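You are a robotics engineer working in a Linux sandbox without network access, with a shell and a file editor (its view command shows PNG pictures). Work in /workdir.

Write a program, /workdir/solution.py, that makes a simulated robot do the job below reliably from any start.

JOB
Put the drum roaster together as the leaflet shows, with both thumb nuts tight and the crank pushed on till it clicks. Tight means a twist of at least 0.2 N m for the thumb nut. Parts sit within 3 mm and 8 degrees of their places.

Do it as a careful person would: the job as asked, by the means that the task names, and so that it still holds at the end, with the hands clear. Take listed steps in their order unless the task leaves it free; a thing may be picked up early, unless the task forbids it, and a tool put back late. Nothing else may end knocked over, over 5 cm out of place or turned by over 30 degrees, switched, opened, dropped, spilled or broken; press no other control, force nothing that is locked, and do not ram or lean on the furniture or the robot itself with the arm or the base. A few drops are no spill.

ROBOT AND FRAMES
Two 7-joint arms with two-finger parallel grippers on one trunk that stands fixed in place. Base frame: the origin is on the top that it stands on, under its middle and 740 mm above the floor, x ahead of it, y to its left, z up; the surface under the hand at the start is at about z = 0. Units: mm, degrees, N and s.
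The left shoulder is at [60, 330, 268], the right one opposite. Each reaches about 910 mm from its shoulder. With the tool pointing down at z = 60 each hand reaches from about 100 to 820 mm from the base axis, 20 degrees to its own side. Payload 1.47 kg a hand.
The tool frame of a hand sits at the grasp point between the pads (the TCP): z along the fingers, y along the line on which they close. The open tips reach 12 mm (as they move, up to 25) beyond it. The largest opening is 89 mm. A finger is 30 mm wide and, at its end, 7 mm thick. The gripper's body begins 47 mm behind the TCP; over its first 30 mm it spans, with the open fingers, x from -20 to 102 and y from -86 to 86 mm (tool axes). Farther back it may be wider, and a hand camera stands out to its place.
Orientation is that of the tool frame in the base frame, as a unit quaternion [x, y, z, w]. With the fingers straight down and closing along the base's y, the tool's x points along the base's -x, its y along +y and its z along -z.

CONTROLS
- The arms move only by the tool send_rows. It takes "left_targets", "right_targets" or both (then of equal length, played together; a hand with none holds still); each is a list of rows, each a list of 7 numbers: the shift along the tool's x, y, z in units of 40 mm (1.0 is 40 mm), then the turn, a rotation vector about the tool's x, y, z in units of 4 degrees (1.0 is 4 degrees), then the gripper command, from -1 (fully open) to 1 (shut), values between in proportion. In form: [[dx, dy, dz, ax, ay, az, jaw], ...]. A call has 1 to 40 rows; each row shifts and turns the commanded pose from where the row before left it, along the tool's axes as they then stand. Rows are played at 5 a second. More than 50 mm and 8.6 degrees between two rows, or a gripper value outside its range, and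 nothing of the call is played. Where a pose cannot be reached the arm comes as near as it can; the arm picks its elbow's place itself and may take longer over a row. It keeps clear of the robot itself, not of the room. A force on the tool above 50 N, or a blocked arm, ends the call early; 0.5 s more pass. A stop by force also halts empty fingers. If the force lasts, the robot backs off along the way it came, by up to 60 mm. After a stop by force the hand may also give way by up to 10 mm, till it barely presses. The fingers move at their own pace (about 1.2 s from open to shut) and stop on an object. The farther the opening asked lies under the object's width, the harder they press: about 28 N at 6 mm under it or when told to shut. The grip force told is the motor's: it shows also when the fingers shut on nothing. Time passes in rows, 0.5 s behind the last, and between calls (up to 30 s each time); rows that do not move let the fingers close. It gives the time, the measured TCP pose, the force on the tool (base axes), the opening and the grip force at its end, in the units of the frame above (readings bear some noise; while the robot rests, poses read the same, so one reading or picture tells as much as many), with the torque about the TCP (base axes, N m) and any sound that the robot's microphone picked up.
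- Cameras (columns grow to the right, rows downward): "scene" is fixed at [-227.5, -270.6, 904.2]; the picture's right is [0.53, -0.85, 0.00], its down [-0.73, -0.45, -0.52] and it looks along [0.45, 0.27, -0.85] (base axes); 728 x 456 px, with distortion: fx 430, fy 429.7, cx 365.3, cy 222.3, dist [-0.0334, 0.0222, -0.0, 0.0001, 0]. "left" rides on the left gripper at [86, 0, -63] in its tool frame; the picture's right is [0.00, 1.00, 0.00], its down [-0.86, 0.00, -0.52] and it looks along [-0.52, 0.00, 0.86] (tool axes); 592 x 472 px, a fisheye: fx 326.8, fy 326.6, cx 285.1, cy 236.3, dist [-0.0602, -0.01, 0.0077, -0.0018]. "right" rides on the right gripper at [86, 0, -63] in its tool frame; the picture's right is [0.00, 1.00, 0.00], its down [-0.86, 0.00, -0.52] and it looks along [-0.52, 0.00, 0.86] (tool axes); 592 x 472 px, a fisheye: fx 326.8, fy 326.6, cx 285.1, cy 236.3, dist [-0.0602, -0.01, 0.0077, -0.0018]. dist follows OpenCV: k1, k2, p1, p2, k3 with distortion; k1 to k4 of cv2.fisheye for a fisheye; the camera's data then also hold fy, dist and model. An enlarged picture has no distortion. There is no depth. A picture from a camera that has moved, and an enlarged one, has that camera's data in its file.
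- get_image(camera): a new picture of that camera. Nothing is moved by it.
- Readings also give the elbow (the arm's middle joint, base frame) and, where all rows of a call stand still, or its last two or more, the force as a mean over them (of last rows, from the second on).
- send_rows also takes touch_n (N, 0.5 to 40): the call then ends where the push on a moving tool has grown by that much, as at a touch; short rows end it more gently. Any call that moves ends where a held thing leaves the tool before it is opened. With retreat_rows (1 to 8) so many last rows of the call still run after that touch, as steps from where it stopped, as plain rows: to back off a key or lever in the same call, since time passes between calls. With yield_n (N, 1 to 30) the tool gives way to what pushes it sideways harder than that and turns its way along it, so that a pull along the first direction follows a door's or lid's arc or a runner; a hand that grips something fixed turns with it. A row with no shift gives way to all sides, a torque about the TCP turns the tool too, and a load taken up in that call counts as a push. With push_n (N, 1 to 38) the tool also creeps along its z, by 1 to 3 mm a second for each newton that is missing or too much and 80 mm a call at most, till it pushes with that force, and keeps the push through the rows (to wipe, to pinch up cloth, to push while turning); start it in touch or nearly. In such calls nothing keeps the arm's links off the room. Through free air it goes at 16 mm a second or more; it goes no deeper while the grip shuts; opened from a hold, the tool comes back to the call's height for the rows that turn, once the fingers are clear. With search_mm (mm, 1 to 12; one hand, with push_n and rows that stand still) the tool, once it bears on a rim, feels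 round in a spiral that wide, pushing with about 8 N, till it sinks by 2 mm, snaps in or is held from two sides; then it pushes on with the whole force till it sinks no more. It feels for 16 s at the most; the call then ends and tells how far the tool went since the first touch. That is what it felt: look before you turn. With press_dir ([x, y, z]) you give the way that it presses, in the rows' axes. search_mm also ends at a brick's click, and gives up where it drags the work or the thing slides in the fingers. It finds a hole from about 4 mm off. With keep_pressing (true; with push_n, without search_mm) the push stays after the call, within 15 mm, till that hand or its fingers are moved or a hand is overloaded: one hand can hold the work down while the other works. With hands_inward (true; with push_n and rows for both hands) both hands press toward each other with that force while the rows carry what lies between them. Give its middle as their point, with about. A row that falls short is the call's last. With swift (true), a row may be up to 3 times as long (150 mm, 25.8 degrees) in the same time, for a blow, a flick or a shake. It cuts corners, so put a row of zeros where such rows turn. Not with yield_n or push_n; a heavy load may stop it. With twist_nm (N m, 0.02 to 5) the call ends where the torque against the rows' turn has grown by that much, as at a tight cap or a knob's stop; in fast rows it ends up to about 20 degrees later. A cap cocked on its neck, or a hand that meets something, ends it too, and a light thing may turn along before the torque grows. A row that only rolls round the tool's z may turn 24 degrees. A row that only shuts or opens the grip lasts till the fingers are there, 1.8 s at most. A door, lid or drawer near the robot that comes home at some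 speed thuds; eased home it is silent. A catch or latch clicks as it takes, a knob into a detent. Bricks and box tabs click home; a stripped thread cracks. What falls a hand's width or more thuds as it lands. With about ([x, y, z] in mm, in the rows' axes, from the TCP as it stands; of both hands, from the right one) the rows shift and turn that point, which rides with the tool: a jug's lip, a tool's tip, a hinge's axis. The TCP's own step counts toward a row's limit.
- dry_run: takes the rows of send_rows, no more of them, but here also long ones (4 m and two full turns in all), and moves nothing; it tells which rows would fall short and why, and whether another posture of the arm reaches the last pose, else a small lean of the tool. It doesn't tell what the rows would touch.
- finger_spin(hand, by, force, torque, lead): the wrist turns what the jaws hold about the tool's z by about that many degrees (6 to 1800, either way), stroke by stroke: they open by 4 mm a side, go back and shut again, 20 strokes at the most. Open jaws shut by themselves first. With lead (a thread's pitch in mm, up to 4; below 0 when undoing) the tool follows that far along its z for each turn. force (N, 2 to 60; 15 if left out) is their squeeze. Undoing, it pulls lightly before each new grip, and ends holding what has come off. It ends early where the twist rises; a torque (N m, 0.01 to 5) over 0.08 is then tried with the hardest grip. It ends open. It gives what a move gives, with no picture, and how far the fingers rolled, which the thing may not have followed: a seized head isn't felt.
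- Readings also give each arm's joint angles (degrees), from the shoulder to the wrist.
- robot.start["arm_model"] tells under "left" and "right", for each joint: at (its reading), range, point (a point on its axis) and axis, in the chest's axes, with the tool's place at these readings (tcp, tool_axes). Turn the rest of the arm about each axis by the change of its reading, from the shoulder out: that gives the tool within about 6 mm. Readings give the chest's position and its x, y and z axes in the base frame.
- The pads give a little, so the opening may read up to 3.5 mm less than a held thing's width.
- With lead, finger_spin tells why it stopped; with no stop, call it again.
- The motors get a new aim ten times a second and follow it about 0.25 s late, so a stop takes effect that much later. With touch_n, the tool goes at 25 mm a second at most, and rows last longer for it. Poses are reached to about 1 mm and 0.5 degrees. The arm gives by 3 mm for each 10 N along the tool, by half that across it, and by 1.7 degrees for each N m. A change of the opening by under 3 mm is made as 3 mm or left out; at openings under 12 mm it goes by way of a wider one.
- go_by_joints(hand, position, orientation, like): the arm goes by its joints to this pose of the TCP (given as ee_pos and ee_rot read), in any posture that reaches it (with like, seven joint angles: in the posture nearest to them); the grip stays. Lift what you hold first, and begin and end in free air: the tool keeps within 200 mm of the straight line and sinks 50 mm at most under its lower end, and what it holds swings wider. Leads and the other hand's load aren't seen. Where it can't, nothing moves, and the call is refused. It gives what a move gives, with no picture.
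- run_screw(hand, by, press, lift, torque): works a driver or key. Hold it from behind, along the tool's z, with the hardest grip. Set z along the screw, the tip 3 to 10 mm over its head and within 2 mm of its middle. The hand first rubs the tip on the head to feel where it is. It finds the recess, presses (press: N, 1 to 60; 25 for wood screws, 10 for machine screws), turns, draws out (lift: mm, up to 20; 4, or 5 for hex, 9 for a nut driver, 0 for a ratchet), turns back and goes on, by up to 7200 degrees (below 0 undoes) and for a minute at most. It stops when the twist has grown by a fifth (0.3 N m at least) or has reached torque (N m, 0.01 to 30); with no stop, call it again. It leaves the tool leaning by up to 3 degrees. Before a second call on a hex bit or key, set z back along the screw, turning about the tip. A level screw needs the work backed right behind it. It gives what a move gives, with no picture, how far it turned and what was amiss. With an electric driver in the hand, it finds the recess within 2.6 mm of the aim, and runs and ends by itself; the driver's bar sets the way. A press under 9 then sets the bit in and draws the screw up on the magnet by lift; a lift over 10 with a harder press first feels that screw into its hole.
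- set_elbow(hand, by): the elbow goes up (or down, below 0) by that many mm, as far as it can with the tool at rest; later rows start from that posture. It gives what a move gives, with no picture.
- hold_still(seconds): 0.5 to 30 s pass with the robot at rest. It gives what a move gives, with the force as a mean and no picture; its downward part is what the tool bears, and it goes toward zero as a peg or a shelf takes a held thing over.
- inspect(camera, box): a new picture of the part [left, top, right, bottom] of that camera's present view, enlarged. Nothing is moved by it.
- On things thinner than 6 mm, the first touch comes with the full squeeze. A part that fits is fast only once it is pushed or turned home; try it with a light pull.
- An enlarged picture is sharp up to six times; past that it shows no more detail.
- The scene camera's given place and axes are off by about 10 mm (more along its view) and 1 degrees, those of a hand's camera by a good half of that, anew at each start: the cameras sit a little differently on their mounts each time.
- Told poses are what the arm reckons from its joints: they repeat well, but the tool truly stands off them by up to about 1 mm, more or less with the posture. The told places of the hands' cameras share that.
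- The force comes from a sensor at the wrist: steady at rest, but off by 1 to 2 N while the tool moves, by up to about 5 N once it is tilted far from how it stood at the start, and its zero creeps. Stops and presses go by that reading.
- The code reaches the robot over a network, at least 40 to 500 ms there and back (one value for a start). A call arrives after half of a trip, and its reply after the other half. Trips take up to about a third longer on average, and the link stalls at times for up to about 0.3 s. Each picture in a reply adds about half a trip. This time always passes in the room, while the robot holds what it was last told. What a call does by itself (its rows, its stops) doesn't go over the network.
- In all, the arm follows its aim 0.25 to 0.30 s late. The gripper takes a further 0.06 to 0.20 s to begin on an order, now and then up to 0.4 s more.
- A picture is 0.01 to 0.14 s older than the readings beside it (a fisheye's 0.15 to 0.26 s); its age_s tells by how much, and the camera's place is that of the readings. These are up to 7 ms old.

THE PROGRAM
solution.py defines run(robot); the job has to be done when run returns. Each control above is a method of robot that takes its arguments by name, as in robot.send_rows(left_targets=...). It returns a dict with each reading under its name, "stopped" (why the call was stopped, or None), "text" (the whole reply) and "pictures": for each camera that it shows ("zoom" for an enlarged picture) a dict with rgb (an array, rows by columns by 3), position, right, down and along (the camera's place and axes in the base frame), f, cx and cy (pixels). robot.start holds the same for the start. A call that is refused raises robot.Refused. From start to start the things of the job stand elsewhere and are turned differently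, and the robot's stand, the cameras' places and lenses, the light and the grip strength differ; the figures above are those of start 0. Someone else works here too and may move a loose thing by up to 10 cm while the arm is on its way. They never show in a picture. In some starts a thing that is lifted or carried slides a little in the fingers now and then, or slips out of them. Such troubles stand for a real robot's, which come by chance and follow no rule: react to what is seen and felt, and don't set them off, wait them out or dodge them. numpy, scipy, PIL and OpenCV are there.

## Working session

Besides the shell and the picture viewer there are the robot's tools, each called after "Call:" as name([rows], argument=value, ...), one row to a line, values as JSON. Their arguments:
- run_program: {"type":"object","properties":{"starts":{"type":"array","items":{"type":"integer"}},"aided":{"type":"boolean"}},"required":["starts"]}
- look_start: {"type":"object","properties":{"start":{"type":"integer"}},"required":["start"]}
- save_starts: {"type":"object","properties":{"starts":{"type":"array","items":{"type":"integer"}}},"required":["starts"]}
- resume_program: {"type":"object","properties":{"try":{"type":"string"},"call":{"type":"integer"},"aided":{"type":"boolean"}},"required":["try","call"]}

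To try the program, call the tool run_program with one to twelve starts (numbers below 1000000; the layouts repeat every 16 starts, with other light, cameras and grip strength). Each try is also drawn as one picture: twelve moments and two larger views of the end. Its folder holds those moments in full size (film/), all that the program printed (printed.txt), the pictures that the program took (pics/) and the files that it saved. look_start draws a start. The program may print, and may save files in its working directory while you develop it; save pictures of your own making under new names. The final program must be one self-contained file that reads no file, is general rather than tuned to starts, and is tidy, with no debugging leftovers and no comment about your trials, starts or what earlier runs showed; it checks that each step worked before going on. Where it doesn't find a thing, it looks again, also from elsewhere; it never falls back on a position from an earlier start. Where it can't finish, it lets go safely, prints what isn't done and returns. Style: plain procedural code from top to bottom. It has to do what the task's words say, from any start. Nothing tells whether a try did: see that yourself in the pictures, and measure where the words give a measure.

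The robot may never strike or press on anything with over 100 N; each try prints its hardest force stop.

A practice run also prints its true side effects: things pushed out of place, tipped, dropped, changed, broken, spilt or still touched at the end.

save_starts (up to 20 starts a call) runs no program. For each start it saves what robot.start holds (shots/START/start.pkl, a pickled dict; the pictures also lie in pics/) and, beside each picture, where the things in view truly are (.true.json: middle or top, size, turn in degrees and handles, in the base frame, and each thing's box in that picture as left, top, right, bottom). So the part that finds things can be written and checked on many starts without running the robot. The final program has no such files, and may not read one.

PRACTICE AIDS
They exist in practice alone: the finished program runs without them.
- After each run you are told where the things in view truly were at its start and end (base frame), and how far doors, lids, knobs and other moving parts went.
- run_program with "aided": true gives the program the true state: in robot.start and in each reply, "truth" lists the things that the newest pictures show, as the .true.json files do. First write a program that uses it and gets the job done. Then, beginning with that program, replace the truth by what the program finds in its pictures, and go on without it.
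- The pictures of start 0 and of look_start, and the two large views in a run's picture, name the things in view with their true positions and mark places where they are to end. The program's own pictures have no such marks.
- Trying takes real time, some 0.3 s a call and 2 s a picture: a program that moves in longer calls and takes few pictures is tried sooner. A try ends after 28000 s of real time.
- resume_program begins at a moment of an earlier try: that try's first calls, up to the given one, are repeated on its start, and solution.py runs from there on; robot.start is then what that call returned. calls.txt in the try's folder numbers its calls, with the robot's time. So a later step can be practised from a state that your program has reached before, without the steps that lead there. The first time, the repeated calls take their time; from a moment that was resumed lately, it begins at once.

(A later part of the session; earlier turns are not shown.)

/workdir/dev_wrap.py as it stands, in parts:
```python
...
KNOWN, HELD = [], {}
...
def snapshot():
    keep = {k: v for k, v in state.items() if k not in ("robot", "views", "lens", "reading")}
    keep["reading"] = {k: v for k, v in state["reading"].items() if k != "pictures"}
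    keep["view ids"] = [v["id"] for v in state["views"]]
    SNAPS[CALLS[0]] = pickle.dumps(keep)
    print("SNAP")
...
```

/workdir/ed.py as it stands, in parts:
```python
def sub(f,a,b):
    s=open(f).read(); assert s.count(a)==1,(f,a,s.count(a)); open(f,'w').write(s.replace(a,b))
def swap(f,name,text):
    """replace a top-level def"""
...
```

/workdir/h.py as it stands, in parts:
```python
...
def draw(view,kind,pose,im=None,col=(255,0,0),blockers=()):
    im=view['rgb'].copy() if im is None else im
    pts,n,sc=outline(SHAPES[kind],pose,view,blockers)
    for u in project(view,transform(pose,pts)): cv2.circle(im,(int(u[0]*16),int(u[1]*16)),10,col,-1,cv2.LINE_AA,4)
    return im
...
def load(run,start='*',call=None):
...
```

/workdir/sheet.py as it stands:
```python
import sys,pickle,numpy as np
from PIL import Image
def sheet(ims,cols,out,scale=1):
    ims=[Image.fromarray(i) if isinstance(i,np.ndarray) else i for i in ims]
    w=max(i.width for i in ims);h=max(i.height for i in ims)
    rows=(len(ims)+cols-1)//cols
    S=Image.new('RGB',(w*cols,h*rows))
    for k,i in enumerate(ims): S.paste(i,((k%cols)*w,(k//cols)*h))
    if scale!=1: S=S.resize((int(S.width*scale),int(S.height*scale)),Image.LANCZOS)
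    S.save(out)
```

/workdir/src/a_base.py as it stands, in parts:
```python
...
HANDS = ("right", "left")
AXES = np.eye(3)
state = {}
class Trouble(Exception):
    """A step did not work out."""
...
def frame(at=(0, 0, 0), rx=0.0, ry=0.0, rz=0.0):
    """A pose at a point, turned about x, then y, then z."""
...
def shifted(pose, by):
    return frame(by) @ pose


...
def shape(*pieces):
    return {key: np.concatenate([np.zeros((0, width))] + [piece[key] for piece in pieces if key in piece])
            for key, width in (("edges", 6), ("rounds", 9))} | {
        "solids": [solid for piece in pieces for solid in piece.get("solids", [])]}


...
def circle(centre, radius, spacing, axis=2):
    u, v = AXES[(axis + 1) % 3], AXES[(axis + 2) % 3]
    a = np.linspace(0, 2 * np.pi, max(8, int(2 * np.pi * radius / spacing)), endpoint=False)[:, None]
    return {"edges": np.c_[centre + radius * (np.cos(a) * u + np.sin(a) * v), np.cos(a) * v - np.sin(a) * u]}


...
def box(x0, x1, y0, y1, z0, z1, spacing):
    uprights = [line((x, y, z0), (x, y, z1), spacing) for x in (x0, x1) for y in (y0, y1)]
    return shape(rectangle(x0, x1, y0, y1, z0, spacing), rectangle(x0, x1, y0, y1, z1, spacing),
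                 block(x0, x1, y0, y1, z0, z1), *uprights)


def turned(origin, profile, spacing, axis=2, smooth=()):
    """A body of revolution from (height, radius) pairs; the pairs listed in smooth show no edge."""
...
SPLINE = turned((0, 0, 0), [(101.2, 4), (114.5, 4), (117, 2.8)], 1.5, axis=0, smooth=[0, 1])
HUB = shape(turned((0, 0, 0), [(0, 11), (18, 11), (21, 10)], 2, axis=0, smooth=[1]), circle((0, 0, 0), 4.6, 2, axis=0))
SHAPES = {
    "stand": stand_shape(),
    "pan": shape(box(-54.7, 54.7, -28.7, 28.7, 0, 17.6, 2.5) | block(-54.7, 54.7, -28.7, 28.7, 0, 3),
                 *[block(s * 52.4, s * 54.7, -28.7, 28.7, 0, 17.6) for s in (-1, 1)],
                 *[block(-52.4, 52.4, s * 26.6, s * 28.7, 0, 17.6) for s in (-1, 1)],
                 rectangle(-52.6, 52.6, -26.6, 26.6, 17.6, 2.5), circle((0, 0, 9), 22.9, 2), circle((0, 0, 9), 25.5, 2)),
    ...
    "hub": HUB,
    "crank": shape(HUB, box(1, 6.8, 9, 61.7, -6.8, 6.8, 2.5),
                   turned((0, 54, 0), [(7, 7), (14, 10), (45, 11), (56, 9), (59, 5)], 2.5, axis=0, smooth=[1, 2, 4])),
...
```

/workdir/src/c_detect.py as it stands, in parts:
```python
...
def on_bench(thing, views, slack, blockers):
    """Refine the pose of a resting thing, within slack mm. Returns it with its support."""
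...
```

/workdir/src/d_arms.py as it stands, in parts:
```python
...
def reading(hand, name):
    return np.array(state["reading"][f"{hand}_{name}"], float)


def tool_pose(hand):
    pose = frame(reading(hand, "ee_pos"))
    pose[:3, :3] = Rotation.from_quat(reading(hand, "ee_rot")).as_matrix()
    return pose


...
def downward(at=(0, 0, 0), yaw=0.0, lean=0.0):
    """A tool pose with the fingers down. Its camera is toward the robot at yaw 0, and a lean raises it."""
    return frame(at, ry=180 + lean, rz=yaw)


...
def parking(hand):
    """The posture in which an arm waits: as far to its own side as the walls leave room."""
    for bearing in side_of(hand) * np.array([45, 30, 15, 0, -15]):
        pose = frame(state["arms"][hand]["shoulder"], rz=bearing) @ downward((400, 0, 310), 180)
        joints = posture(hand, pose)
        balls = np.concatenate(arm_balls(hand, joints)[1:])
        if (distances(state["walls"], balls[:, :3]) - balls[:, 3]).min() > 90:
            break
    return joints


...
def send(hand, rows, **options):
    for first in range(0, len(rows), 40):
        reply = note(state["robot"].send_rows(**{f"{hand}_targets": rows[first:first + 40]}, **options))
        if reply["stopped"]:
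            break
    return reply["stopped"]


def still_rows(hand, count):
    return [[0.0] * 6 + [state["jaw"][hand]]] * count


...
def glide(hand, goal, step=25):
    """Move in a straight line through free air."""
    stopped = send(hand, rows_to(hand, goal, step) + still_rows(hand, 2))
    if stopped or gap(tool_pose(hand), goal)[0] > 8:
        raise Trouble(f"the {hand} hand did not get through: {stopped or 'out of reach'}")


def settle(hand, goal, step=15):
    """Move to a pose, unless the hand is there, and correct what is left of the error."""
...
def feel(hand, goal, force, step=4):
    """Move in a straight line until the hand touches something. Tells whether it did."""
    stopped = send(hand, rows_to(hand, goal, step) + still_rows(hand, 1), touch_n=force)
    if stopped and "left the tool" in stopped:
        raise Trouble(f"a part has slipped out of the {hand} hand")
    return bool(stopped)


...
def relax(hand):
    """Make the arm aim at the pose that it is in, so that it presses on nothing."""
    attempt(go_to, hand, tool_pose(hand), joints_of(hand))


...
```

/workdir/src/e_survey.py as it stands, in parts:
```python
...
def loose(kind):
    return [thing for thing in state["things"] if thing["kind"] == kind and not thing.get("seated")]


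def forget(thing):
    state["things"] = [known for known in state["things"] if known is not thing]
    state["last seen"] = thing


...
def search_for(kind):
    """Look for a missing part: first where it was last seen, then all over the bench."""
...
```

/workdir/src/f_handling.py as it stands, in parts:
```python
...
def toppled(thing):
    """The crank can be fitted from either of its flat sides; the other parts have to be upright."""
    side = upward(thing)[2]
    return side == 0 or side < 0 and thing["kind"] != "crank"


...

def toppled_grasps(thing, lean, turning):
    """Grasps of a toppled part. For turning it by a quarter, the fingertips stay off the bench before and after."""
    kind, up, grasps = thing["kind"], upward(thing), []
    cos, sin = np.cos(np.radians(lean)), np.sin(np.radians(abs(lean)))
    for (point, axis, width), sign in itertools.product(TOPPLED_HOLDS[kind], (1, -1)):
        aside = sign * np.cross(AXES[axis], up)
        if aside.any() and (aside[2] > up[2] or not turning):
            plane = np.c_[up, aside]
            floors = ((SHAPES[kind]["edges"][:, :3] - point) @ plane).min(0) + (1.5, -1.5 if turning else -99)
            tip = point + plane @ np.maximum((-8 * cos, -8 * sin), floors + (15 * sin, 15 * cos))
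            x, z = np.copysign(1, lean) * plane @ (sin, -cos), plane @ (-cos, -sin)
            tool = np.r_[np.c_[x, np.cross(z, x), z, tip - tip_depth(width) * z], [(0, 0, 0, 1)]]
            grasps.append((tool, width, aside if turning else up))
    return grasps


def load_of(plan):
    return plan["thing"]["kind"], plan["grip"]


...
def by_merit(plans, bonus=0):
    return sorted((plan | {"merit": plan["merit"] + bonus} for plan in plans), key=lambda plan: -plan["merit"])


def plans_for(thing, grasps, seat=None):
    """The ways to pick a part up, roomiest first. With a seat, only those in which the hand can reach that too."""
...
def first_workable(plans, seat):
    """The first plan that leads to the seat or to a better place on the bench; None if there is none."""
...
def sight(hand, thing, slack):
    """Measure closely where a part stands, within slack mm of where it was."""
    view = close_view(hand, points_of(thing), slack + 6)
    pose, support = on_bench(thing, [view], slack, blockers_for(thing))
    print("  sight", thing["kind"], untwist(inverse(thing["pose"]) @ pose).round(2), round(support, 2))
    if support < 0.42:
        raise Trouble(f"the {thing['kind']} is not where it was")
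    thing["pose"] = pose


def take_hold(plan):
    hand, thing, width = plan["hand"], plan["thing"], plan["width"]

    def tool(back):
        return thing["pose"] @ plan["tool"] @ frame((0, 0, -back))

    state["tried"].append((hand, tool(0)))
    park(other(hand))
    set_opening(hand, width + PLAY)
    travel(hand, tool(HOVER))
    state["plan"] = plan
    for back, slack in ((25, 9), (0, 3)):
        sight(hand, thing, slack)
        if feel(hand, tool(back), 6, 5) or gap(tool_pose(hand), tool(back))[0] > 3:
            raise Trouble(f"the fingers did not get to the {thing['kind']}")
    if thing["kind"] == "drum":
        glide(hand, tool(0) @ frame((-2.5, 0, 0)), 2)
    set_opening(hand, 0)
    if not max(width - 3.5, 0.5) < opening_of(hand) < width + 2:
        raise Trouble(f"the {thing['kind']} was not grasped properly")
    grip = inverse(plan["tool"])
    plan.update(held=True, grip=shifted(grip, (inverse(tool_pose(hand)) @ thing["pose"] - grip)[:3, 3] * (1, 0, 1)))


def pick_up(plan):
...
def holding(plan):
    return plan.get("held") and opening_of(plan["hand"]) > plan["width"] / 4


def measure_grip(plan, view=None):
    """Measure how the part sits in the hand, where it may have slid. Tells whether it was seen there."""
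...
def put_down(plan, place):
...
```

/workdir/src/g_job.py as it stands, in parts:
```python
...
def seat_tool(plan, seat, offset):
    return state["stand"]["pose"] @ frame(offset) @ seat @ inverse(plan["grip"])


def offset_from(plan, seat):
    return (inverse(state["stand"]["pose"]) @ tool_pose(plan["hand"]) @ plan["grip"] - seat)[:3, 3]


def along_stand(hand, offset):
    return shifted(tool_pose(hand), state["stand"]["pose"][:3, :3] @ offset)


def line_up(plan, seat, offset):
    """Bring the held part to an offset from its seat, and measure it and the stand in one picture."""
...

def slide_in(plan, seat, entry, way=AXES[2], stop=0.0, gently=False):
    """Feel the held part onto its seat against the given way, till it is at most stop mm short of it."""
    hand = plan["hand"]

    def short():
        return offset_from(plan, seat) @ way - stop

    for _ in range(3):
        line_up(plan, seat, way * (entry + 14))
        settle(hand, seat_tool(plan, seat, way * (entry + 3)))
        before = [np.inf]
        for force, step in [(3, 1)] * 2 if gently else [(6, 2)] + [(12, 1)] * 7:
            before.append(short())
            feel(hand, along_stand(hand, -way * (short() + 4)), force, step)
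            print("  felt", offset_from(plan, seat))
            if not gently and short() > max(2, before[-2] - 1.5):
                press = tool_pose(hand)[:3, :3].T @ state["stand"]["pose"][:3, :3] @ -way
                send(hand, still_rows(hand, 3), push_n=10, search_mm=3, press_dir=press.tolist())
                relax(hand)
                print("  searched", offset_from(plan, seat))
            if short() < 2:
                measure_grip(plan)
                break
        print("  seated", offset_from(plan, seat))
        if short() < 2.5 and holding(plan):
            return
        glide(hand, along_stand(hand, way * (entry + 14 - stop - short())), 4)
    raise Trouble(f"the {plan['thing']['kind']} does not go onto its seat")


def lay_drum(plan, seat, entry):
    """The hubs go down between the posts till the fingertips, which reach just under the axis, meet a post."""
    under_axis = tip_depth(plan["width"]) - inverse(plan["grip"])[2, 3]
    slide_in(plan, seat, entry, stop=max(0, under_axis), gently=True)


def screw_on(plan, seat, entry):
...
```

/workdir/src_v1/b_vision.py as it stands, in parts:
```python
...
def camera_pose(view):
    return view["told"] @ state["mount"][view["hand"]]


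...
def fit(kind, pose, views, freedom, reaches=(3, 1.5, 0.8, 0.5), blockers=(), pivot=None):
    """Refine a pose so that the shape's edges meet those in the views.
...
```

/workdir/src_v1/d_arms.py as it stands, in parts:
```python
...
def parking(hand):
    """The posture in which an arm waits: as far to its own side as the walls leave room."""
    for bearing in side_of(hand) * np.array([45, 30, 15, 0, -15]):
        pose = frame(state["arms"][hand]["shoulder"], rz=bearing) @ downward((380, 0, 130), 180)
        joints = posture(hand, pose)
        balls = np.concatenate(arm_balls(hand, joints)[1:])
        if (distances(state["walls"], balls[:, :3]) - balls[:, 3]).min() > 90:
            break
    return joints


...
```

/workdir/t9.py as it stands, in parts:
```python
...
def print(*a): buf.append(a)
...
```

```bash
cd /workdir && cat > ev.sh <<'E'
#!/bin/bash
# notable events of a run
for d in runs/$1_start${2:-*}/; do echo "== $d"; grep -E "Trouble|HELD|refused|Error|examine|on seat|Not done|left the tool|thud|crack|\] [a-z]+ (left|right) .*array" $d/log.txt | cut -c1-${W:-170}; done
E
chmod +x ev.sh; ./ev.sh 022 | grep -v 'array(\[0., 0., 1.\])'
```

```text
== runs/022_start32/
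[273 415] Trouble: the drum does not go onto its seat.
[299 458] Trouble: no free way for the left hand.
== runs/022_start33/
[380 1009] HELD roaster crank [  3.4 -27.9  20.4  93. ] [ 260. -487.   82.]
[398 1037] Trouble: the crank has slipped.
== runs/022_start34/
[65 130] Trouble: no free way for the left hand.
[381 1063] Trouble: the crank is not where it was.
[399 1103] examine crank [ 225.73 -420.48   10.79] [ 191.07 -442.32    9.99   -2.02   -2.71  -16.9 ] [0. 0. 1.] 0.71
[430 1168] HELD roaster crank [-7.1 26.3 16.9 91. ] [ 398. -261.  175.]
== runs/022_start35/
[282 508] Trouble: the nut is not where it was.
[313 567] examine nut [ 210.21 -172.9     6.86] [ 210.17 -172.78    0.14    0.01    0.01   -0.  ] [0. 0. 1.] 0.8
[431 1097] HELD roaster crank [-5.6 26.6 16.  91. ] [ 306. -441.  126.]
== runs/022_start6/
[125 260]    . send r 7  [254.3, 230.7, 107.0] F [0.2, -0.2, -0.5] T [0.02, 0.04, -0.01] w 26.5   stopped in row 6 (right hand): the held thing left the tool; the command
[125 260] Trouble: the right hand did not get through: stopped in row 6 (right hand): the held thing left the tool; the commanded pose is now the measured one.
[128 266] Trouble: the right hand did not get through: out of reach.
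[145 304] examine burner [253.7  249.36  20.31] [253.32 248.97   1.34   0.06  -0.04   0.  ] [0. 0. 1.] 0.49
[161 340] HELD spirit burner [-0.9 -0.4 19.9  0. ] [250. 239. 250.]
[282 583] Trouble: the cap is not where it was.
[301 627] examine cap [476.54 165.75   6.44] [476.63 166.7   -0.33   3.89  -5.2   66.89] [0. 0. 1.] 0.73
[470 1289] HELD roaster crank [  6.  -27.7  17.5  94. ] [ 406. -230.  175.]
[473 1293] HELD roaster crank [  5.6 -27.2  16.8  90. ] [ 406. -231.  125.]
```

```bash
cd /workdir && cat > lg.sh <<'E'
#!/bin/bash
# lg.sh run start from to
awk -v a=$3 -v b=$4 '{c=substr($1,2)+0; if(c>=a&&c<=b) print}' runs/$1_start$2/log.txt | sed 's/  */ /g' | cut -c1-${W:-150}
E
chmod +x lg.sh; ./lg.sh 022 32 232 302 | grep -v "send r . \[" | grep -v "stand \[" | head -70
```

```text
[233 363] . go_b r 0 [402.8, -7.0, 270.0] F [0.1, 0.0, -0.4] T [-0.02, 0.03, 0.0] w 34.0 [ 43 -1 1 111 0 70 140] [ 43 -1 0 111 0 70 140]
[234 366] . go_b r 0 [381.8, -207.8, 142.1] F [0.1, 0.2, -0.3] T [-0.06, 0.03, 0.0] w 34.0 [ 22 -17 -1 150 0 47 27] [ 21 -17 0 150 0 47 27]
[236 367] sight drum [-0.44 -0.51 -0.12 0. 0.2 0.02] 0.67
[237 370] . send r 11 {'touch_n': 6} [382.0, -207.0, 95.9] F [0.2, 0.0, -0.2] T [-0.02, 0.03, 0.0] w 34.0 
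[238 370] sight drum [ 0.1 0.48 0.02 0. 0.06 -0.05] 0.64
[239 372] . send r 6 {'touch_n': 6} [381.4, -207.7, 71.5] F [0.3, -0.2, -0.2] T [0.01, 0.05, 0.01] w 34.0 
[242 377] TRUTH roasting drum [322.0, -201.0, 60.0] -96.0 90
[243 379] held roasting drum [-59.3 -0.1 20.2 90. ] [ 321. -201. 121.]
[244 379] grip drum [-0.41 -0.12 0.21 0. -0.07 -0.32] 0.83 [-0.4 -0.1 0.2 0. -0.1 -0.3] 0.83
[245 381] . go_b r 0 [380.1, -207.4, 270.1] F [0.2, -0.1, -4.5] T [-0.04, -0.23, -0.01] w 21.8 [ 21 -26 0 135 0 71 27] [ 21 -26 0 135 0 71 27]
[246 382] . go_b r 0 [330.0, -230.4, 340.9] F [0.2, 0.0, -4.2] T [-0.01, -0.23, 0.0] w 21.8 [ 20 -37 0 131 0 86 20] [ 20 -37 0 131 0 86 20]
[247 385] . go_b r 0 [341.1, -70.5, 269.4] F [0.8, 0.6, -4.8] T [-0.32, 0.08, 0.0] w 21.8 [ 44 -18 -2 128 0 70 139] [ 43 -18 0 129 0 69 139]
[248 386] . go_b r 0 [341.3, -70.3, 235.1] F [0.1, -0.1, -4.3] T [-0.28, 0.05, 0.0] w 21.8 [ 44 -17 -1 133 0 63 139] [ 43 -17 0 133 0 63 139]
[250 387] grip drum [ 0.37 0.23 -0.27 -0. 0.16 -0.53] 0.76 [ 0.4 0.2 -0.3 -0. 0.2 -0.5] 0.76
[252 389] grip drum [-0.09 0.13 0.13 0. -0.07 -0.07] 0.81 [-0.1 0.1 0.1 0. -0.1 -0.1] 0.81
[256 395] . send r 20 {'touch_n': 3} [341.7, -70.1, 163.5] F [2.6, 4.3, -3.9] T [-0.21, 0.01, 0.12] w 21.8 stopped in row 4 (right hand): touch
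[256 395] felt [-0.62 0.11 19.01]
[257 396] . send r 19 {'touch_n': 3} [341.5, -70.0, 163.4] F [0.4, 4.1, -3.1] T [-0.22, 0.04, 0.08] w 21.8 stopped in row 4 (right hand): touch
[257 396] felt [-0.67 0.12 18.82]
[257 396] seated [-0.67 0.12 18.82]
[260 399] grip drum [-0.04 0.2 -0.11 -0. 0.07 -0.26] 0.83 [-0.1 0.2 -0.1 -0. 0.1 -0.3] 0.83
[264 404] . send r 20 {'touch_n': 3} [341.2, -70.0, 163.2] F [0.5, 1.1, -2.9] T [-0.29, 0.05, 0.04] w 21.8 stopped in row 4 (right hand): touch
[264 404] felt [-0.63 -0.63 17.51]
[265 405] . send r 18 {'touch_n': 3} [341.2, -70.0, 163.2] F [0.5, 1.4, -2.5] T [-0.32, 0.01, 0.04] w 21.8 stopped in row 4 (right hand): touch
[265 405] felt [-0.63 -0.63 17.51]
[265 405] seated [-0.63 -0.63 17.51]
[267 407] grip drum [-0.23 -0.52 0.11 0. -0.09 0.13] 0.81 [-0.2 -0.6 0.1 -0. -0.1 0.1] 0.81
[271 412] . send r 20 {'touch_n': 3} [341.7, -69.9, 164.1] F [1.6, 3.8, -3.9] T [-0.22, 0.02, 0.08] w 21.8 stopped in row 3 (right hand): touch
[271 412] felt [-0.92 0.03 19.3 ]
[272 413] . send r 19 {'touch_n': 3} [341.8, -70.0, 164.0] F [0.7, 4.1, -4.2] T [-0.24, 0.03, 0.08] w 21.8 stopped in row 2 (right hand): touch
[272 413] felt [-0.8 0.11 19.1 ]
[272 413] seated [-0.8 0.11 19.1 ]
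[273 415] Trouble: the drum does not go onto its seat.
[273 415] SNAP
[274 417] TRUTH roasting drum [346.0, -13.0, 152.0] 174.0 90
[275 418] TRUTH roasting drum [346.0, -13.0, 250.0] 174.0 90
[275 418] . go_b r 0 [339.0, -71.8, 269.8] F [0.4, 0.4, -4.3] T [-0.35, 0.08, 0.0] w 21.8 [ 41 -19 1 129 1 69 138] [ 42 -19 0 129 1 69 138]
[276 421] TRUTH roasting drum [323.0, -201.0, 250.0] -96.0 90
[276 421] . go_b r 0 [382.4, -207.4, 269.8] F [0.2, 0.1, -4.5] T [-0.06, -0.23, 0.01] w 21.8 [ 20 -25 0 134 1 72 26] [ 20 -25 0 134 1 72 26]
[277 422] TRUTH roasting drum [323.0, -201.0, 124.0] -96.0 90
[277 422] . go_b r 0 [382.1, -207.7, 144.1] F [0.2, -0.1, -4.3] T [-0.03, -0.24, 0.01] w 21.8 [ 20 -16 0 148 1 49 26] [ 21 -16 0 148 1 49 26]
[279 423] grip drum [-0.17 0.08 -0.14 -0. 0.16 -0.07] 0.83 [-0.2 0.1 -0.1 -0. 0.2 -0.1] 0.83
[280 427] . send r 15 {'touch_n': 6} [381.0, -207.8, 77.6] F [0.3, -0.2, -4.4] T [-0.01, -0.22, 0.01] w 21.8 
[281 429] . send r 16 {'touch_n': 3} [381.2, -207.1, 71.6] F [0.1, 0.1, -3.2] T [-0.04, -0.21, 0.0] w 21.8 stopped in row 9 (right hand): touch
[284 433] sight drum [ 0.63 -0.16 0.08 -0. 0.05 0.1 ] 0.67
[284 433] SNAP
[284 433] drum left 22 10 False
[285 436] . go_b r 0 [446.3, -434.4, 578.7] F [0.2, 0.1, -0.4] T [-0.04, 0.05, 0.0] w 26.3 [-14 14 -3 35 1 132 -1] [-15 12 0 37 0 131 0]
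[287 439] . send l 3 [342.6, 612.8, 578.3] F [0.6, -0.6, 0.1] T [0.1, 0.09, 0.0] w 33.7 
[288 441] . go_b l 0 [597.8, 213.8, 380.6] F [-0.1, -0.7, 0.2] T [0.13, -0.01, -0.01] w 33.7 [ 14 18 -3 69 1 94 -58] [ 15 17 -4 70 1 93 -59]
[289 444] . go_b l 0 [245.7, -193.1, 142.3] F [0.4, -0.1, 0.0] T [0.04, 0.06, 0.0] w 33.7 [ 68 21 3 104 -1 55 -115] [ 70 21 0 104 0 55 -116]
[290 445] . send l 2 [245.7, -193.1, 142.3] F [0.4, -0.1, 0.0] T [0.03, 0.06, 0.0] w 33.7 
[291 445] sight drum [-0.2 0.47 -0.64 0. -0.27 0.03] 0.5
[292 449] . send l 11 {'touch_n': 6} [244.4, -193.1, 96.4] F [0.6, -0.3, 0.3] T [0.05, 0.09, 0.0] w 33.7 
[293 449] sight drum [-0.19 -0.32 -0.16 0. -0.1 -0.04] 0.57
[294 451] . send l 7 {'touch_n': 6} [244.4, -193.1, 70.7] F [0.2, -0.1, 0.1] T [0.02, 0.04, 0.0] w 33.7 
[295 453] . send l 4 [247.3, -192.8, 70.8] F [0.2, -0.5, 0.1] T [0.09, 0.03, -0.01] w 33.7 
[296 454] . send l 3 [247.3, -193.2, 70.9] F [0.4, -1.3, 0.5] T [0.09, 0.06, -0.03] w 21.8 
[297 456] . send l 4 [247.6, -193.0, 79.1] F [0.3, -0.7, -4.1] T [0.14, 0.33, -0.01] w 21.8 
[298 458] held roasting drum [-75. -0. 19.4 90. ] [ 321. -201. 122.]
[298 458] . send l 7 [246.3, -193.0, 141.1] F [0.4, -0.6, -4.0] T [0.13, 0.34, -0.01] w 21.8 
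[299 458] grip drum [-0.55 -0.04 0.01 -0. -0.33 -0.32] 0.75 [-0.6 -0. 0. -0. -0.3 -0.3] 0.75
[299 458] Trouble: no free way for the left hand.
[299 458] SNAP
[300 460] TRUTH roasting drum [321.0, -201.0, 122.0] -96.0 90
[300 460] . send l 5 [246.4, -192.9, 141.0] F [0.6, -0.6, -3.9] T [0.14, 0.36, -0.01] w 21.8 
[301 460] . go_b l 0 [246.0, -192.6, 143.7] F [0.2, -0.6, -4.0] T [0.13, 0.3, -0.01] w 21.8 [ 66 21 5 104 -2 55 -114] [ 71 21 0 104 0 55 -115]
[302 462] . send l 2 [246.1, -192.6, 143.5] F [0.1, -0.6, -4.0] T [0.12, 0.28, -0.02] w 21.8 
```

```bash
cd /workdir && ./lg.sh 022 33 388 412 | grep -v ' \. '; echo; ./lg.sh 022 34 62 68 | grep -v '\] [a-z]* 0 \['; echo; W=220 ./lg.sh 022 6 122 130
```

```text
[391 1025] sight crank [-0.17 0.16 -0.12 -0.64 -1.02 0.07] 0.56
[393 1029] sight crank [-0.6 -0.02 0.06 -0.36 0.23 0.22] 0.42
[396 1035] TRUTH roaster crank [243.0, -483.0, 19.0] -104.0 87
[397 1037] held roaster crank [-5.7 26.8 16. 87. ] [ 247. -489. 81.]
[398 1037] grip crank [-0.03 0.07 -0.14 -0.09 -0.41 0.39] 0.34 [-0.3 0.4 -0.1 -0.2 -0.5 0.7] 0.35
[398 1037] Trouble: the crank has slipped.
[398 1037] SNAP
[399 1039] TRUTH roaster crank [246.0, -489.0, 81.0] -104.0 87
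[400 1040] TRUTH roaster crank [247.0, -488.0, 84.0] -104.0 87
[402 1041] grip crank [-0.06 -0.07 0.03 -0.68 -0.14 -0.82] 0.42 [-0.3 0. -0. -0.1 -0.6 0.3] 0.34
[403 1046] TRUTH roaster crank [244.0, -483.0, 16.0] -104.0 87
[407 1052] sight crank [ 0. 0.26 -0.04 1.33 0.94 -0.52] 0.66
[407 1052] SNAP
[407 1052] crank right 22 10 False
[411 1059] sight crank [ 0.4 -0.07 0.36 -0.58 0.07 -0.07] 0.65

[62 96] . go_b l 0 [274.5, 401.2, 303.2] F [-0.1, -0.2, -0.4] T [0.03, -0.03, 0.0] w 88.7 [-24 -66 -1 154 6 78 -25] [-25 -66 0 154 6 78 -25]
[63 98] . send l 2 [274.4, 400.9, 303.1] F [-0.3, -0.3, -0.2] T [0.05, -0.06, 0.0] w 88.7 
[64 98] walls 635.0 390.0 leaflet [486.47 -8.95] -86.0 0.9260039925575256
[64 98] SNAP
[64 98] pan left 50 4 False
[65 130] . send l 3 [274.4, 400.9, 303.1] F [-0.1, -0.3, -0.2] T [0.02, -0.03, 0.01] w 62.1 
[65 130] Trouble: no free way for the left hand.
[65 130] SNAP
[65 130] pan left 50 4 False
[66 132] . send l 3 [274.5, 400.9, 303.1] F [-0.1, -0.1, -0.2] T [0.01, -0.03, 0.0] w 62.1 
[67 135] . go_b l 0 [382.7, 150.0, 259.7] F [-0.2, 0.0, -0.2] T [0.0, -0.03, 0.01] w 62.1 [ 29 -26 -1 138 2 61 48] [ 28 -26 0 138 3 61 48]
[68 138] . go_b l 0 [147.2, -151.5, 96.9] F [0.0, -0.1, -0.1] T [0.01, 0.01, 0.01] w 62.1 [ 76 14 4 123 -1 43 122] [ 80 14 0 123 0 43 120]

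[122 254] . send r 6 {'touch_n': 6} [255.0, 230.6, 36.7] F [0.3, 0.3, -0.3] T [-0.05, 0.06, -0.02] w 54.0 
[123 256] . send r 3 [255.0, 230.5, 36.6] F [0.4, 0.2, -0.1] T [-0.04, 0.07, -0.02] w 41.2 
[124 258] held spirit burner [ 1.2 0.6 16.1 0. ] [254. 231. 28.]
[124 258] . send r 4 [254.9, 230.2, 44.1] F [0.3, 0.2, -0.9] T [-0.03, 0.04, -0.02] w 41.2 
[125 260] TRUTH spirit burner [252.0, 249.0, 21.0] -173.0 0
[125 260] . send r 7 [254.3, 230.7, 107.0] F [0.2, -0.2, -0.5] T [0.02, 0.04, -0.01] w 26.5 stopped in row 6 (right hand): the held thing left the tool; the commanded pose is now the measured one
[125 260] Trouble: the right hand did not get through: stopped in row 6 (right hand): the held thing left the tool; the commanded pose is now the measured one.
[125 260] SNAP
[126 262] . send r 5 [254.8, 231.0, 106.6] F [0.1, 0.2, -0.1] T [-0.03, 0.01, -0.02] w 0.0 
[127 264] . send r 3 [254.8, 231.0, 106.6] F [0.1, 0.1, 0.0] T [-0.01, 0.02, -0.02] w 4.0 
[128 266] . send r 5 [254.1, 230.6, 136.4] F [0.3, -0.1, -0.3] T [0.01, 0.04, -0.01] w 4.0 right hand out of reach, approached as far as the arm can: row 3 (row 3: the arm would meet the other arm; short by 11.0 mm and 0
[128 266] Trouble: the right hand did not get through: out of reach.
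[129 269] . go_b r 0 [589.8, -135.3, 378.4] F [0.1, 0.0, -0.2] T [0.0, 0.01, -0.02] w 4.0 [ 19 20 2 66 -1 94 -48] [ 19 20 2 66 -1 94 -49]
[130 271] . go_b r 0 [405.5, -529.4, 578.3] F [0.2, -0.5, -0.2] T [0.07, 0.04, -0.01] w 4.0 [-29 12 -2 38 0 130 0] [-30 12 0 37 0 131 0]
```

```bash
cd /workdir && cat > /tmp/a.py <<'E'
exec(open('h.py').read())
V=load(22,33,398); by={v['call']:v for v in V}
p=state['plan']; ims=[by[393]['rgb'],draw(by[393],'crank',p['origin']),by[398]['rgb'],draw(by[398],'crank',p['thing']['pose'])]
sheet(ims,2,'v/a.png',0.9)
E
python /tmp/a.py; for k in pan burner ring screen drum cap nut crank; do for w in sight grip inspect; do echo -n "$k $w: "; grep -h "  $w $k" runs/022*/log.txt | awk '{print $NF}' | sort -n | awk '{a[NR]=$1} END{printf "%s %s med %s; ", a[1],a[2],a[int((NR+1)/2)]}'; done; echo; done
```

```text
pan sight: 0.66 0.66 med 0.73; pan grip: 0.49 0.61 med 0.65; pan inspect: 0.79 0.8 med 0.82; 
burner sight: 0.72 0.73 med 0.75; burner grip: 0.73 0.74 med 0.8; burner inspect: 0.82 0.84 med 0.85; 
ring sight: 0.79 0.81 med 0.84; ring grip: 0.41 0.7 med 0.91; ring inspect: 0.83 0.85 med 0.88; 
screen sight: 0.68 0.71 med 0.79; screen grip: 0.57 0.59 med 0.69; screen inspect: 0.82 0.85 med 0.88; 
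drum sight: 0.5 0.52 med 0.64; drum grip: 0.68 0.71 med 0.79; drum inspect: 0.69 0.71 med 0.75; 
cap sight: 0.03 0.54 med 0.84; cap grip: 0.75 0.77 med 0.88; cap inspect: 0.81 0.82 med 0.86; 
nut sight: 0.0 0.7 med 0.8; nut grip: 0.58 0.76 med 0.86; nut inspect: 0.79 0.8 med 0.83; 
crank sight: 0.02 0.42 med 0.71; crank grip: 0.34 0.35 med 0.65; crank inspect: 0.9 0.94 med 0.95; 
```

View /workdir/v/a.png

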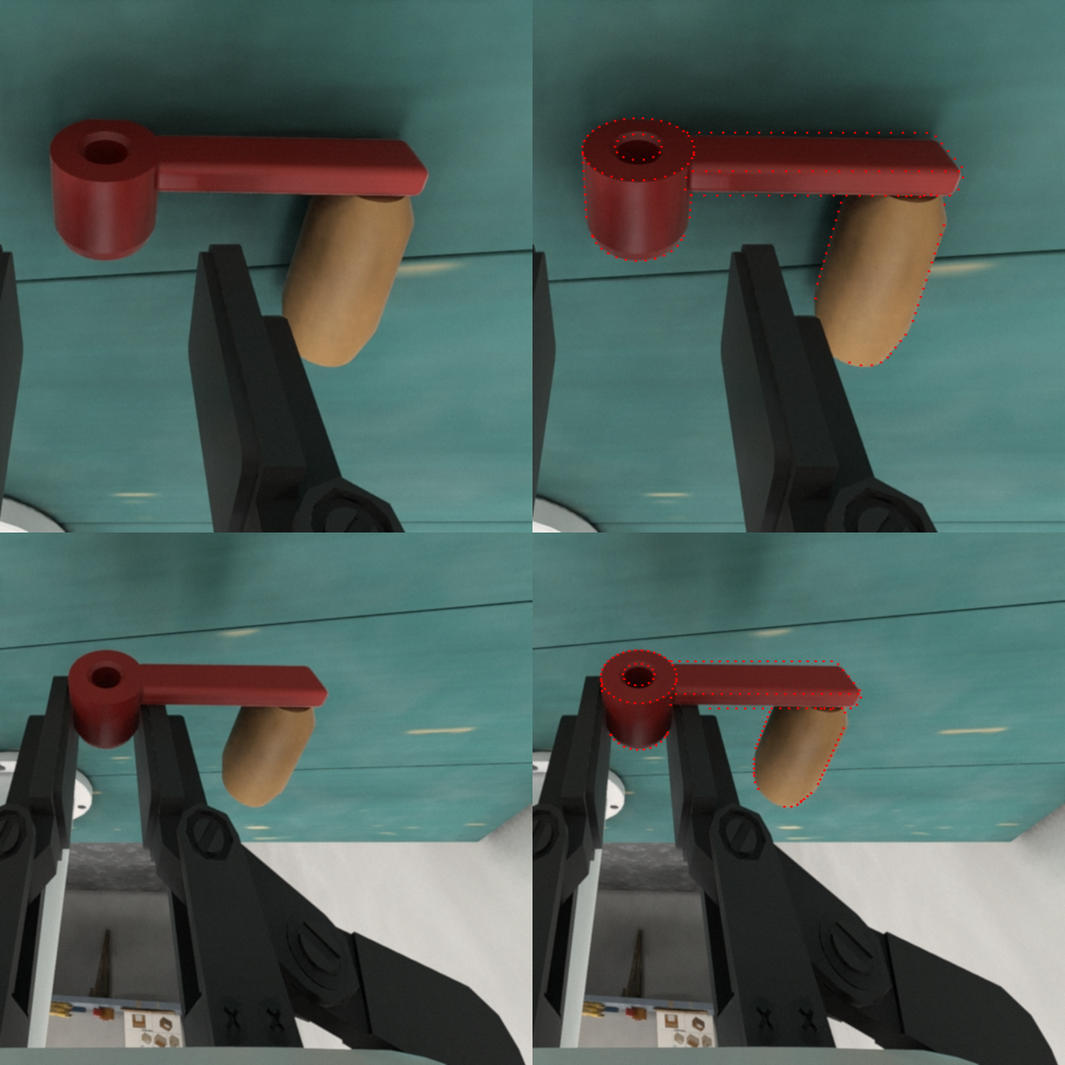

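```bash
cd /workdir && cat > /tmp/a.py <<'E'
exec(open('h.py').read())
import re
D=[]
def add(v,pose):
    v=dict(v,told=camera_pose(v)); D.append((v,pose))
V=load(22,33,398); by={v['call']:v for v in V}; p=state['plan']
add(by[393],p['origin']); add(by[398],p['thing']['pose'])
for s in (6,32,33,34,35):
    cs=[int(l[1:].split()[0]) for l in open(f'runs/022_start{s}/log.txt') if 'sight crank' in l and float(l.split()[-1])>.4]
    for c in (cs[1],cs[-1]):
        V=load(22,s,c-1); add([v for v in V if v['call']==c][0],loose('crank')[0]['pose'])
state['mount']={h:np.eye(4) for h in HANDS}
def make(P):
    hub=shape(turned((0,0,0),[(0,P[0]),(18,P[0]),(21,P[1])],2,axis=0,smooth=[1]),circle((0,0,0),P[2],2,axis=0))
    SHAPES['crank']=shape(hub,box(P[3],P[4],9,P[5],-P[6],P[6],2.5),turned((0,54,0),[(7,7),(14,P[7]),(45,P[8]),(56,P[9]),(59,5)],2.5,axis=0,smooth=[1,2,4]))
P=np.array([11,10,4.6,1,6.8,61.7,6.8,10,11,9.]); make(P)
D=[(v,on_bench({'kind':'crank','pose':p},[v],6,[])[0]) for v,p in D]
def sc(P):
    make(P); return np.array([fit('crank',p,[v],(1,1,1,2,2,2),(1.2,.8,.5))[1] for v,p in D])
b=sc(P); print(b); b=b.mean()
for st in (.3,.3,.15,.15):
    for i in range(len(P)):
        for d in (-st,st):
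            Q=P.copy(); Q[i]+=d; s=sc(Q).mean()
            if s>b+.001: P,b=Q,s; break
print(P,sc(P))
E
python /tmp/a.py
```

```text
[0.42 0.38 0.72 0.77 0.64 0.75 0.58 0.71 0.59 0.56 0.6  0.55]
[11.   10.    4.    1.45  6.05 61.55  5.9  10.   11.    9.  ] [0.57 0.67 0.63 0.86 0.87 0.84 0.74 0.81 0.85 0.63 0.86 0.67]
```

```bash
cd /workdir && python - <<'E'
from ed import *
sub('src/a_base.py','circle((0, 0, 0), 4.6, 2, axis=0)','circle((0, 0, 0), 4, 2, axis=0)')
sub('src/a_base.py','box(1, 6.8, 9, 61.7, -6.8, 6.8, 2.5)','box(1.45, 6.05, 9, 61.55, -5.9, 5.9, 2.5)')
sub('src/d_arms.py','downward((400, 0, 310), 180)','downward((380, 0, 130), 180)')
sub('src/f_handling.py','''        glide(hand, tool(0) @ frame((-2.5, 0, 0)), 2)''','''        glide(hand, tool(0) @ frame((-4, 0, 0)), 1.5)  # up to its end face, so that the fingers pass the post's pins''')
sub('src/f_handling.py','''    if support < 0.42:
        raise Trouble(f"the {thing['kind']} is not where it was")''','''    if support < 0.38:
        raise Trouble(f"the {thing['kind']} is not where it was")''')
f='src/g_job.py'
swap(f,'slide_in','''
def slide_in(plan, seat, entry, way=AXES[2], stop=0.0, gently=False):
    """Feel the held part onto its seat against the given way, till it is at most stop mm short of it.

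    Where it catches, the hand feels round for the opening or, if it has to be gentle, steps aside.
    """
    hand = plan["hand"]

    def short():
        return offset_from(plan, seat) @ way - stop

    for _ in range(3):
        line_up(plan, seat, way * (entry + 14))
        settle(hand, seat_tool(plan, seat, way * (entry + 3)))
        before, unloaded = [np.inf], reading(hand, "wrist_force")
        for force, step in [(3, 1)] * 5 if gently else [(6, 2)] + [(12, 1)] * 7:
            before.append(short())
            feel(hand, along_stand(hand, -way * (short() + 4)), force, step)
            print("  felt", offset_from(plan, seat))
            if gently and short() > 2:
                push = (reading(hand, "wrist_force") - unloaded)[:2]
                glide(hand, shifted(tool_pose(hand), (*push / max(1, np.linalg.norm(push)), 2)), 2)
            elif short() > max(2, before[-2] - 1.5):
                press = tool_pose(hand)[:3, :3].T @ state["stand"]["pose"][:3, :3] @ -way
                send(hand, still_rows(hand, 3), push_n=10, search_mm=3, press_dir=press.tolist())
                relax(hand)
                print("  searched", offset_from(plan, seat))
            if short() < 2:
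                measure_grip(plan)
                break
        print("  seated", offset_from(plan, seat))
        if short() < 2.5 and holding(plan):
            return
        glide(hand, along_stand(hand, way * (entry + 14 - stop - short())), 4)
    raise Trouble(f"the {plan['thing']['kind']} does not go onto its seat")
''')
s=open('src/f_handling.py').read()
g=s[s.index('def toppled_grasps'):s.index('def load_of')].replace('def toppled_grasps','def bad_grasps').replace('aside[2] > up[2]','aside[2] < up[2] and (kind != "screen" or aside[1] < 0) and (kind != "crank" or aside[0] >= 0)')
open('x_topple.py','w').write(g+'''
TIMES = {"pan": 2, "burner": 1, "ring": 2, "screen": 1, "cap": 2, "nut": 2, "crank": 2}
_fetch = fetch
def fetch(kind, seat):
    done = state.setdefault("toppled", {})
    while done.get(kind, 0) < TIMES.get(kind, 0) and loose(kind):
        things = [t for t in loose(kind) if toppled(t)] or loose(kind)
        plans = by_merit([p for t in things for p in plans_for(t, bad_grasps(t, 60, True) + bad_grasps(t, -30, True))])
        plan = first_workable([p for p in plans if p["merit"] > -3][:4], seat)
        done[kind] = done.get(kind, 0) + 1
        print("TOPPLE", kind, plan and (plan["hand"], plan["merit"], plan["up"]))
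        if plan is None:
            break
        pick_up(plan); put_down(plan, plan["place"])
        if done[kind] == TIMES[kind]:
            forget(plan["thing"]); search_for(kind)
        snapshot()
    return _fetch(kind, seat)
''')
E
./build.sh x_topple.py
```

```text
1884 lines
```

Call:
run_program(starts=[44,41,43], aided=true)

```text
start 44: the program ran to its end; ended at 1726 s after 848 calls; force stops 0; side effects: none; picture: runs/023_start44/film.png
truly, at the start (base frame, mm): chaff pan middle [223.0, 122.0, 9.0], turned 20.0 degrees; spirit burner middle [389.0, 130.0, 21.0], turned -115.0 degrees; flame ring middle [224.0, 38.0, 9.0], turned 85.0 degrees; wind screen middle [535.0, 266.0, 48.0], turned -126.0 degrees; roasting drum middle [397.0, -231.0, 52.0], turned -92.0 degrees; bearing cap middle [490.0, 24.0, 7.0], turned -83.0 degrees; bearing cap middle [450.0, 115.0, 7.0], turned 19.0 degrees; thumb nut middle [354.0, 219.0, 7.0], turned -14.0 degrees; thumb nut middle [227.0, 272.0, 7.0], turned -175.0 degrees; roaster crank middle [471.0, -333.0, 11.0], turned 178.0 degrees; mill crank middle [401.0, 436.0, 15.0], turned 0.0 degrees; leaflet middle [643.0, -51.0, 133.0], turned -90.0 degrees; wooden crank grip middle [279.0, 437.0, 19.0], turned -90.0 degrees; burr spindle middle [450.0, 541.0, 67.0], turned -90.0 degrees; grounds drawer middle [306.0, 532.0, 22.0], turned -90.0 degrees; drilled block middle [450.0, 541.0, 10.0], turned -90.0 degrees
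truly, at the end (base frame, mm): chaff pan middle [370.0, -49.0, 15.0], turned -91.0 degrees; spirit burner middle [370.0, -49.0, 30.0], turned 13.0 degrees; wind screen middle [414.0, -50.0, 54.0], turned -91.0 degrees; roasting drum middle [370.0, -57.0, 125.0], turned 180.0 degrees; bearing cap middle [369.0, -134.0, 132.0], turned -91.0 degrees; bearing cap middle [371.0, 36.0, 132.0], turned 89.0 degrees; thumb nut middle [374.0, 254.0, 12.0], turned -15.0 degrees; thumb nut middle [388.0, 36.0, 146.0], turned -58.0 degrees; roaster crank middle [471.0, -333.0, 11.0], turned 178.0 degrees; burr spindle middle [450.0, 541.0, 67.0], turned -90.0 degrees; grounds drawer middle [306.0, 532.0, 22.0], turned -90.0 degrees; drilled block middle [450.0, 541.0, 10.0], turned -90.0 degrees; wooden crank grip middle [279.0, 437.0, 19.0], turned -90.0 degrees; mill crank middle [401.0, 436.0, 15.0], turned 0.0 degrees

start 41: the program ran to its end; ended at 1492 s after 732 calls; force stops 0; side effects: none; picture: runs/023_start41/film.png
truly, at the start (base frame, mm): chaff pan middle [133.0, -79.0, 9.0], turned 80.0 degrees; spirit burner middle [438.0, 118.0, 21.0], turned 177.0 degrees; flame ring middle [216.0, 104.0, 9.0], turned 110.0 degrees; wind screen middle [41.0, 158.0, 48.0], turned 138.0 degrees; roasting drum middle [343.0, -313.0, 52.0], turned -103.0 degrees; bearing cap middle [278.0, 112.0, 7.0], turned -148.0 degrees; bearing cap middle [270.0, 193.0, 7.0], turned 105.0 degrees; thumb nut middle [417.0, -128.0, 7.0], turned 177.0 degrees; thumb nut middle [138.0, 29.0, 7.0], turned 0.0 degrees; roaster crank middle [280.0, -460.0, 11.0], turned 23.0 degrees; leaflet middle [602.0, -109.0, 133.0], turned -96.0 degrees; drum rest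 middle [335.0, -311.0, 6.0], turned -103.0 degrees; mill crank middle [405.0, 398.0, 15.0], turned -6.0 degrees; wooden crank grip middle [283.0, 410.0, 19.0], turned -96.0 degrees
truly, at the end (base frame, mm): chaff pan middle [330.0, -82.0, 15.0], turned -96.0 degrees; spirit burner middle [330.0, -83.0, 30.0], turned -74.0 degrees; flame ring middle [330.0, -83.0, 51.0], turned -81.0 degrees; wind screen middle [373.0, -86.0, 54.0], turned -96.0 degrees; roasting drum middle [329.0, -89.0, 125.0], turned 174.0 degrees; bearing cap middle [338.0, 3.0, 132.0], turned -96.0 degrees; bearing cap middle [320.0, -167.0, 132.0], turned -96.0 degrees; thumb nut middle [339.0, -168.0, 146.0], turned 4.0 degrees; thumb nut middle [356.0, 1.0, 146.0], turned 49.0 degrees; roaster crank middle [319.0, -211.0, 98.0], turned -6.0 degrees; burr spindle middle [463.0, 498.0, 67.0], turned -96.0 degrees; grounds drawer middle [319.0, 502.0, 22.0], turned -96.0 degrees; drilled block middle [463.0, 498.0, 10.0], turned -96.0 degrees; wooden crank grip middle [283.0, 410.0, 19.0], turned -96.0 degrees; ring burr middle [328.0, 803.0, 13.0], turned -96.0 degrees; mill crank middle [405.0, 398.0, 15.0], turned -6.0 degrees

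start 43: the program ran to its end; ended at 1741 s after 791 calls; force stops 0; side effects: none; picture: runs/023_start43/film.png
truly, at the start (base frame, mm): chaff pan middle [139.0, -184.0, 9.0], turned 33.0 degrees; spirit burner middle [466.0, 59.0, 21.0], turned -100.0 degrees; flame ring middle [323.0, 110.0, 9.0], turned -150.0 degrees; wind screen middle [155.0, 164.0, 48.0], turned -56.0 degrees; roasting drum middle [391.0, -308.0, 52.0], turned -84.0 degrees; bearing cap middle [392.0, 298.0, 7.0], turned -17.0 degrees; bearing cap middle [122.0, -9.0, 7.0], turned 129.0 degrees; thumb nut middle [238.0, -61.0, 7.0], turned 171.0 degrees; thumb nut middle [265.0, 81.0, 7.0], turned 163.0 degrees; roaster crank middle [477.0, -412.0, 11.0], turned -110.0 degrees; drum rest middle [382.0, -309.0, 6.0], turned -84.0 degrees; leaflet middle [637.0, -22.0, 133.0], turned -85.0 degrees
truly, at the end (base frame, mm): chaff pan middle [373.0, -85.0, 15.0], turned 97.0 degrees; spirit burner middle [374.0, -86.0, 30.0], turned 139.0 degrees; flame ring middle [374.0, -86.0, 51.0], turned -130.0 degrees; wind screen middle [417.0, -81.0, 54.0], turned -84.0 degrees; roasting drum middle [375.0, -93.0, 125.0], turned 7.0 degrees; bearing cap middle [364.0, -1.0, 132.0], turned 97.0 degrees; bearing cap middle [384.0, -171.0, 132.0], turned 97.0 degrees; thumb nut middle [401.0, -168.0, 146.0], turned 137.0 degrees; thumb nut middle [382.0, 1.0, 146.0], turned -94.0 degrees; roaster crank middle [389.0, -215.0, 98.0], turned -174.0 degrees; burr spindle middle [380.0, 509.0, 67.0], turned -83.0 degrees; leaflet middle [559.0, 691.0, 133.0], turned -83.0 degrees; drilled block middle [380.0, 509.0, 10.0], turned -83.0 degrees; grounds drawer middle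 [238.0, 482.0, 22.0], turned -83.0 degrees; mill hopper middle [312.0, 833.0, 28.0], turned -83.0 degrees; mill crank middle [345.0, 399.0, 15.0], turned 7.0 degrees
```

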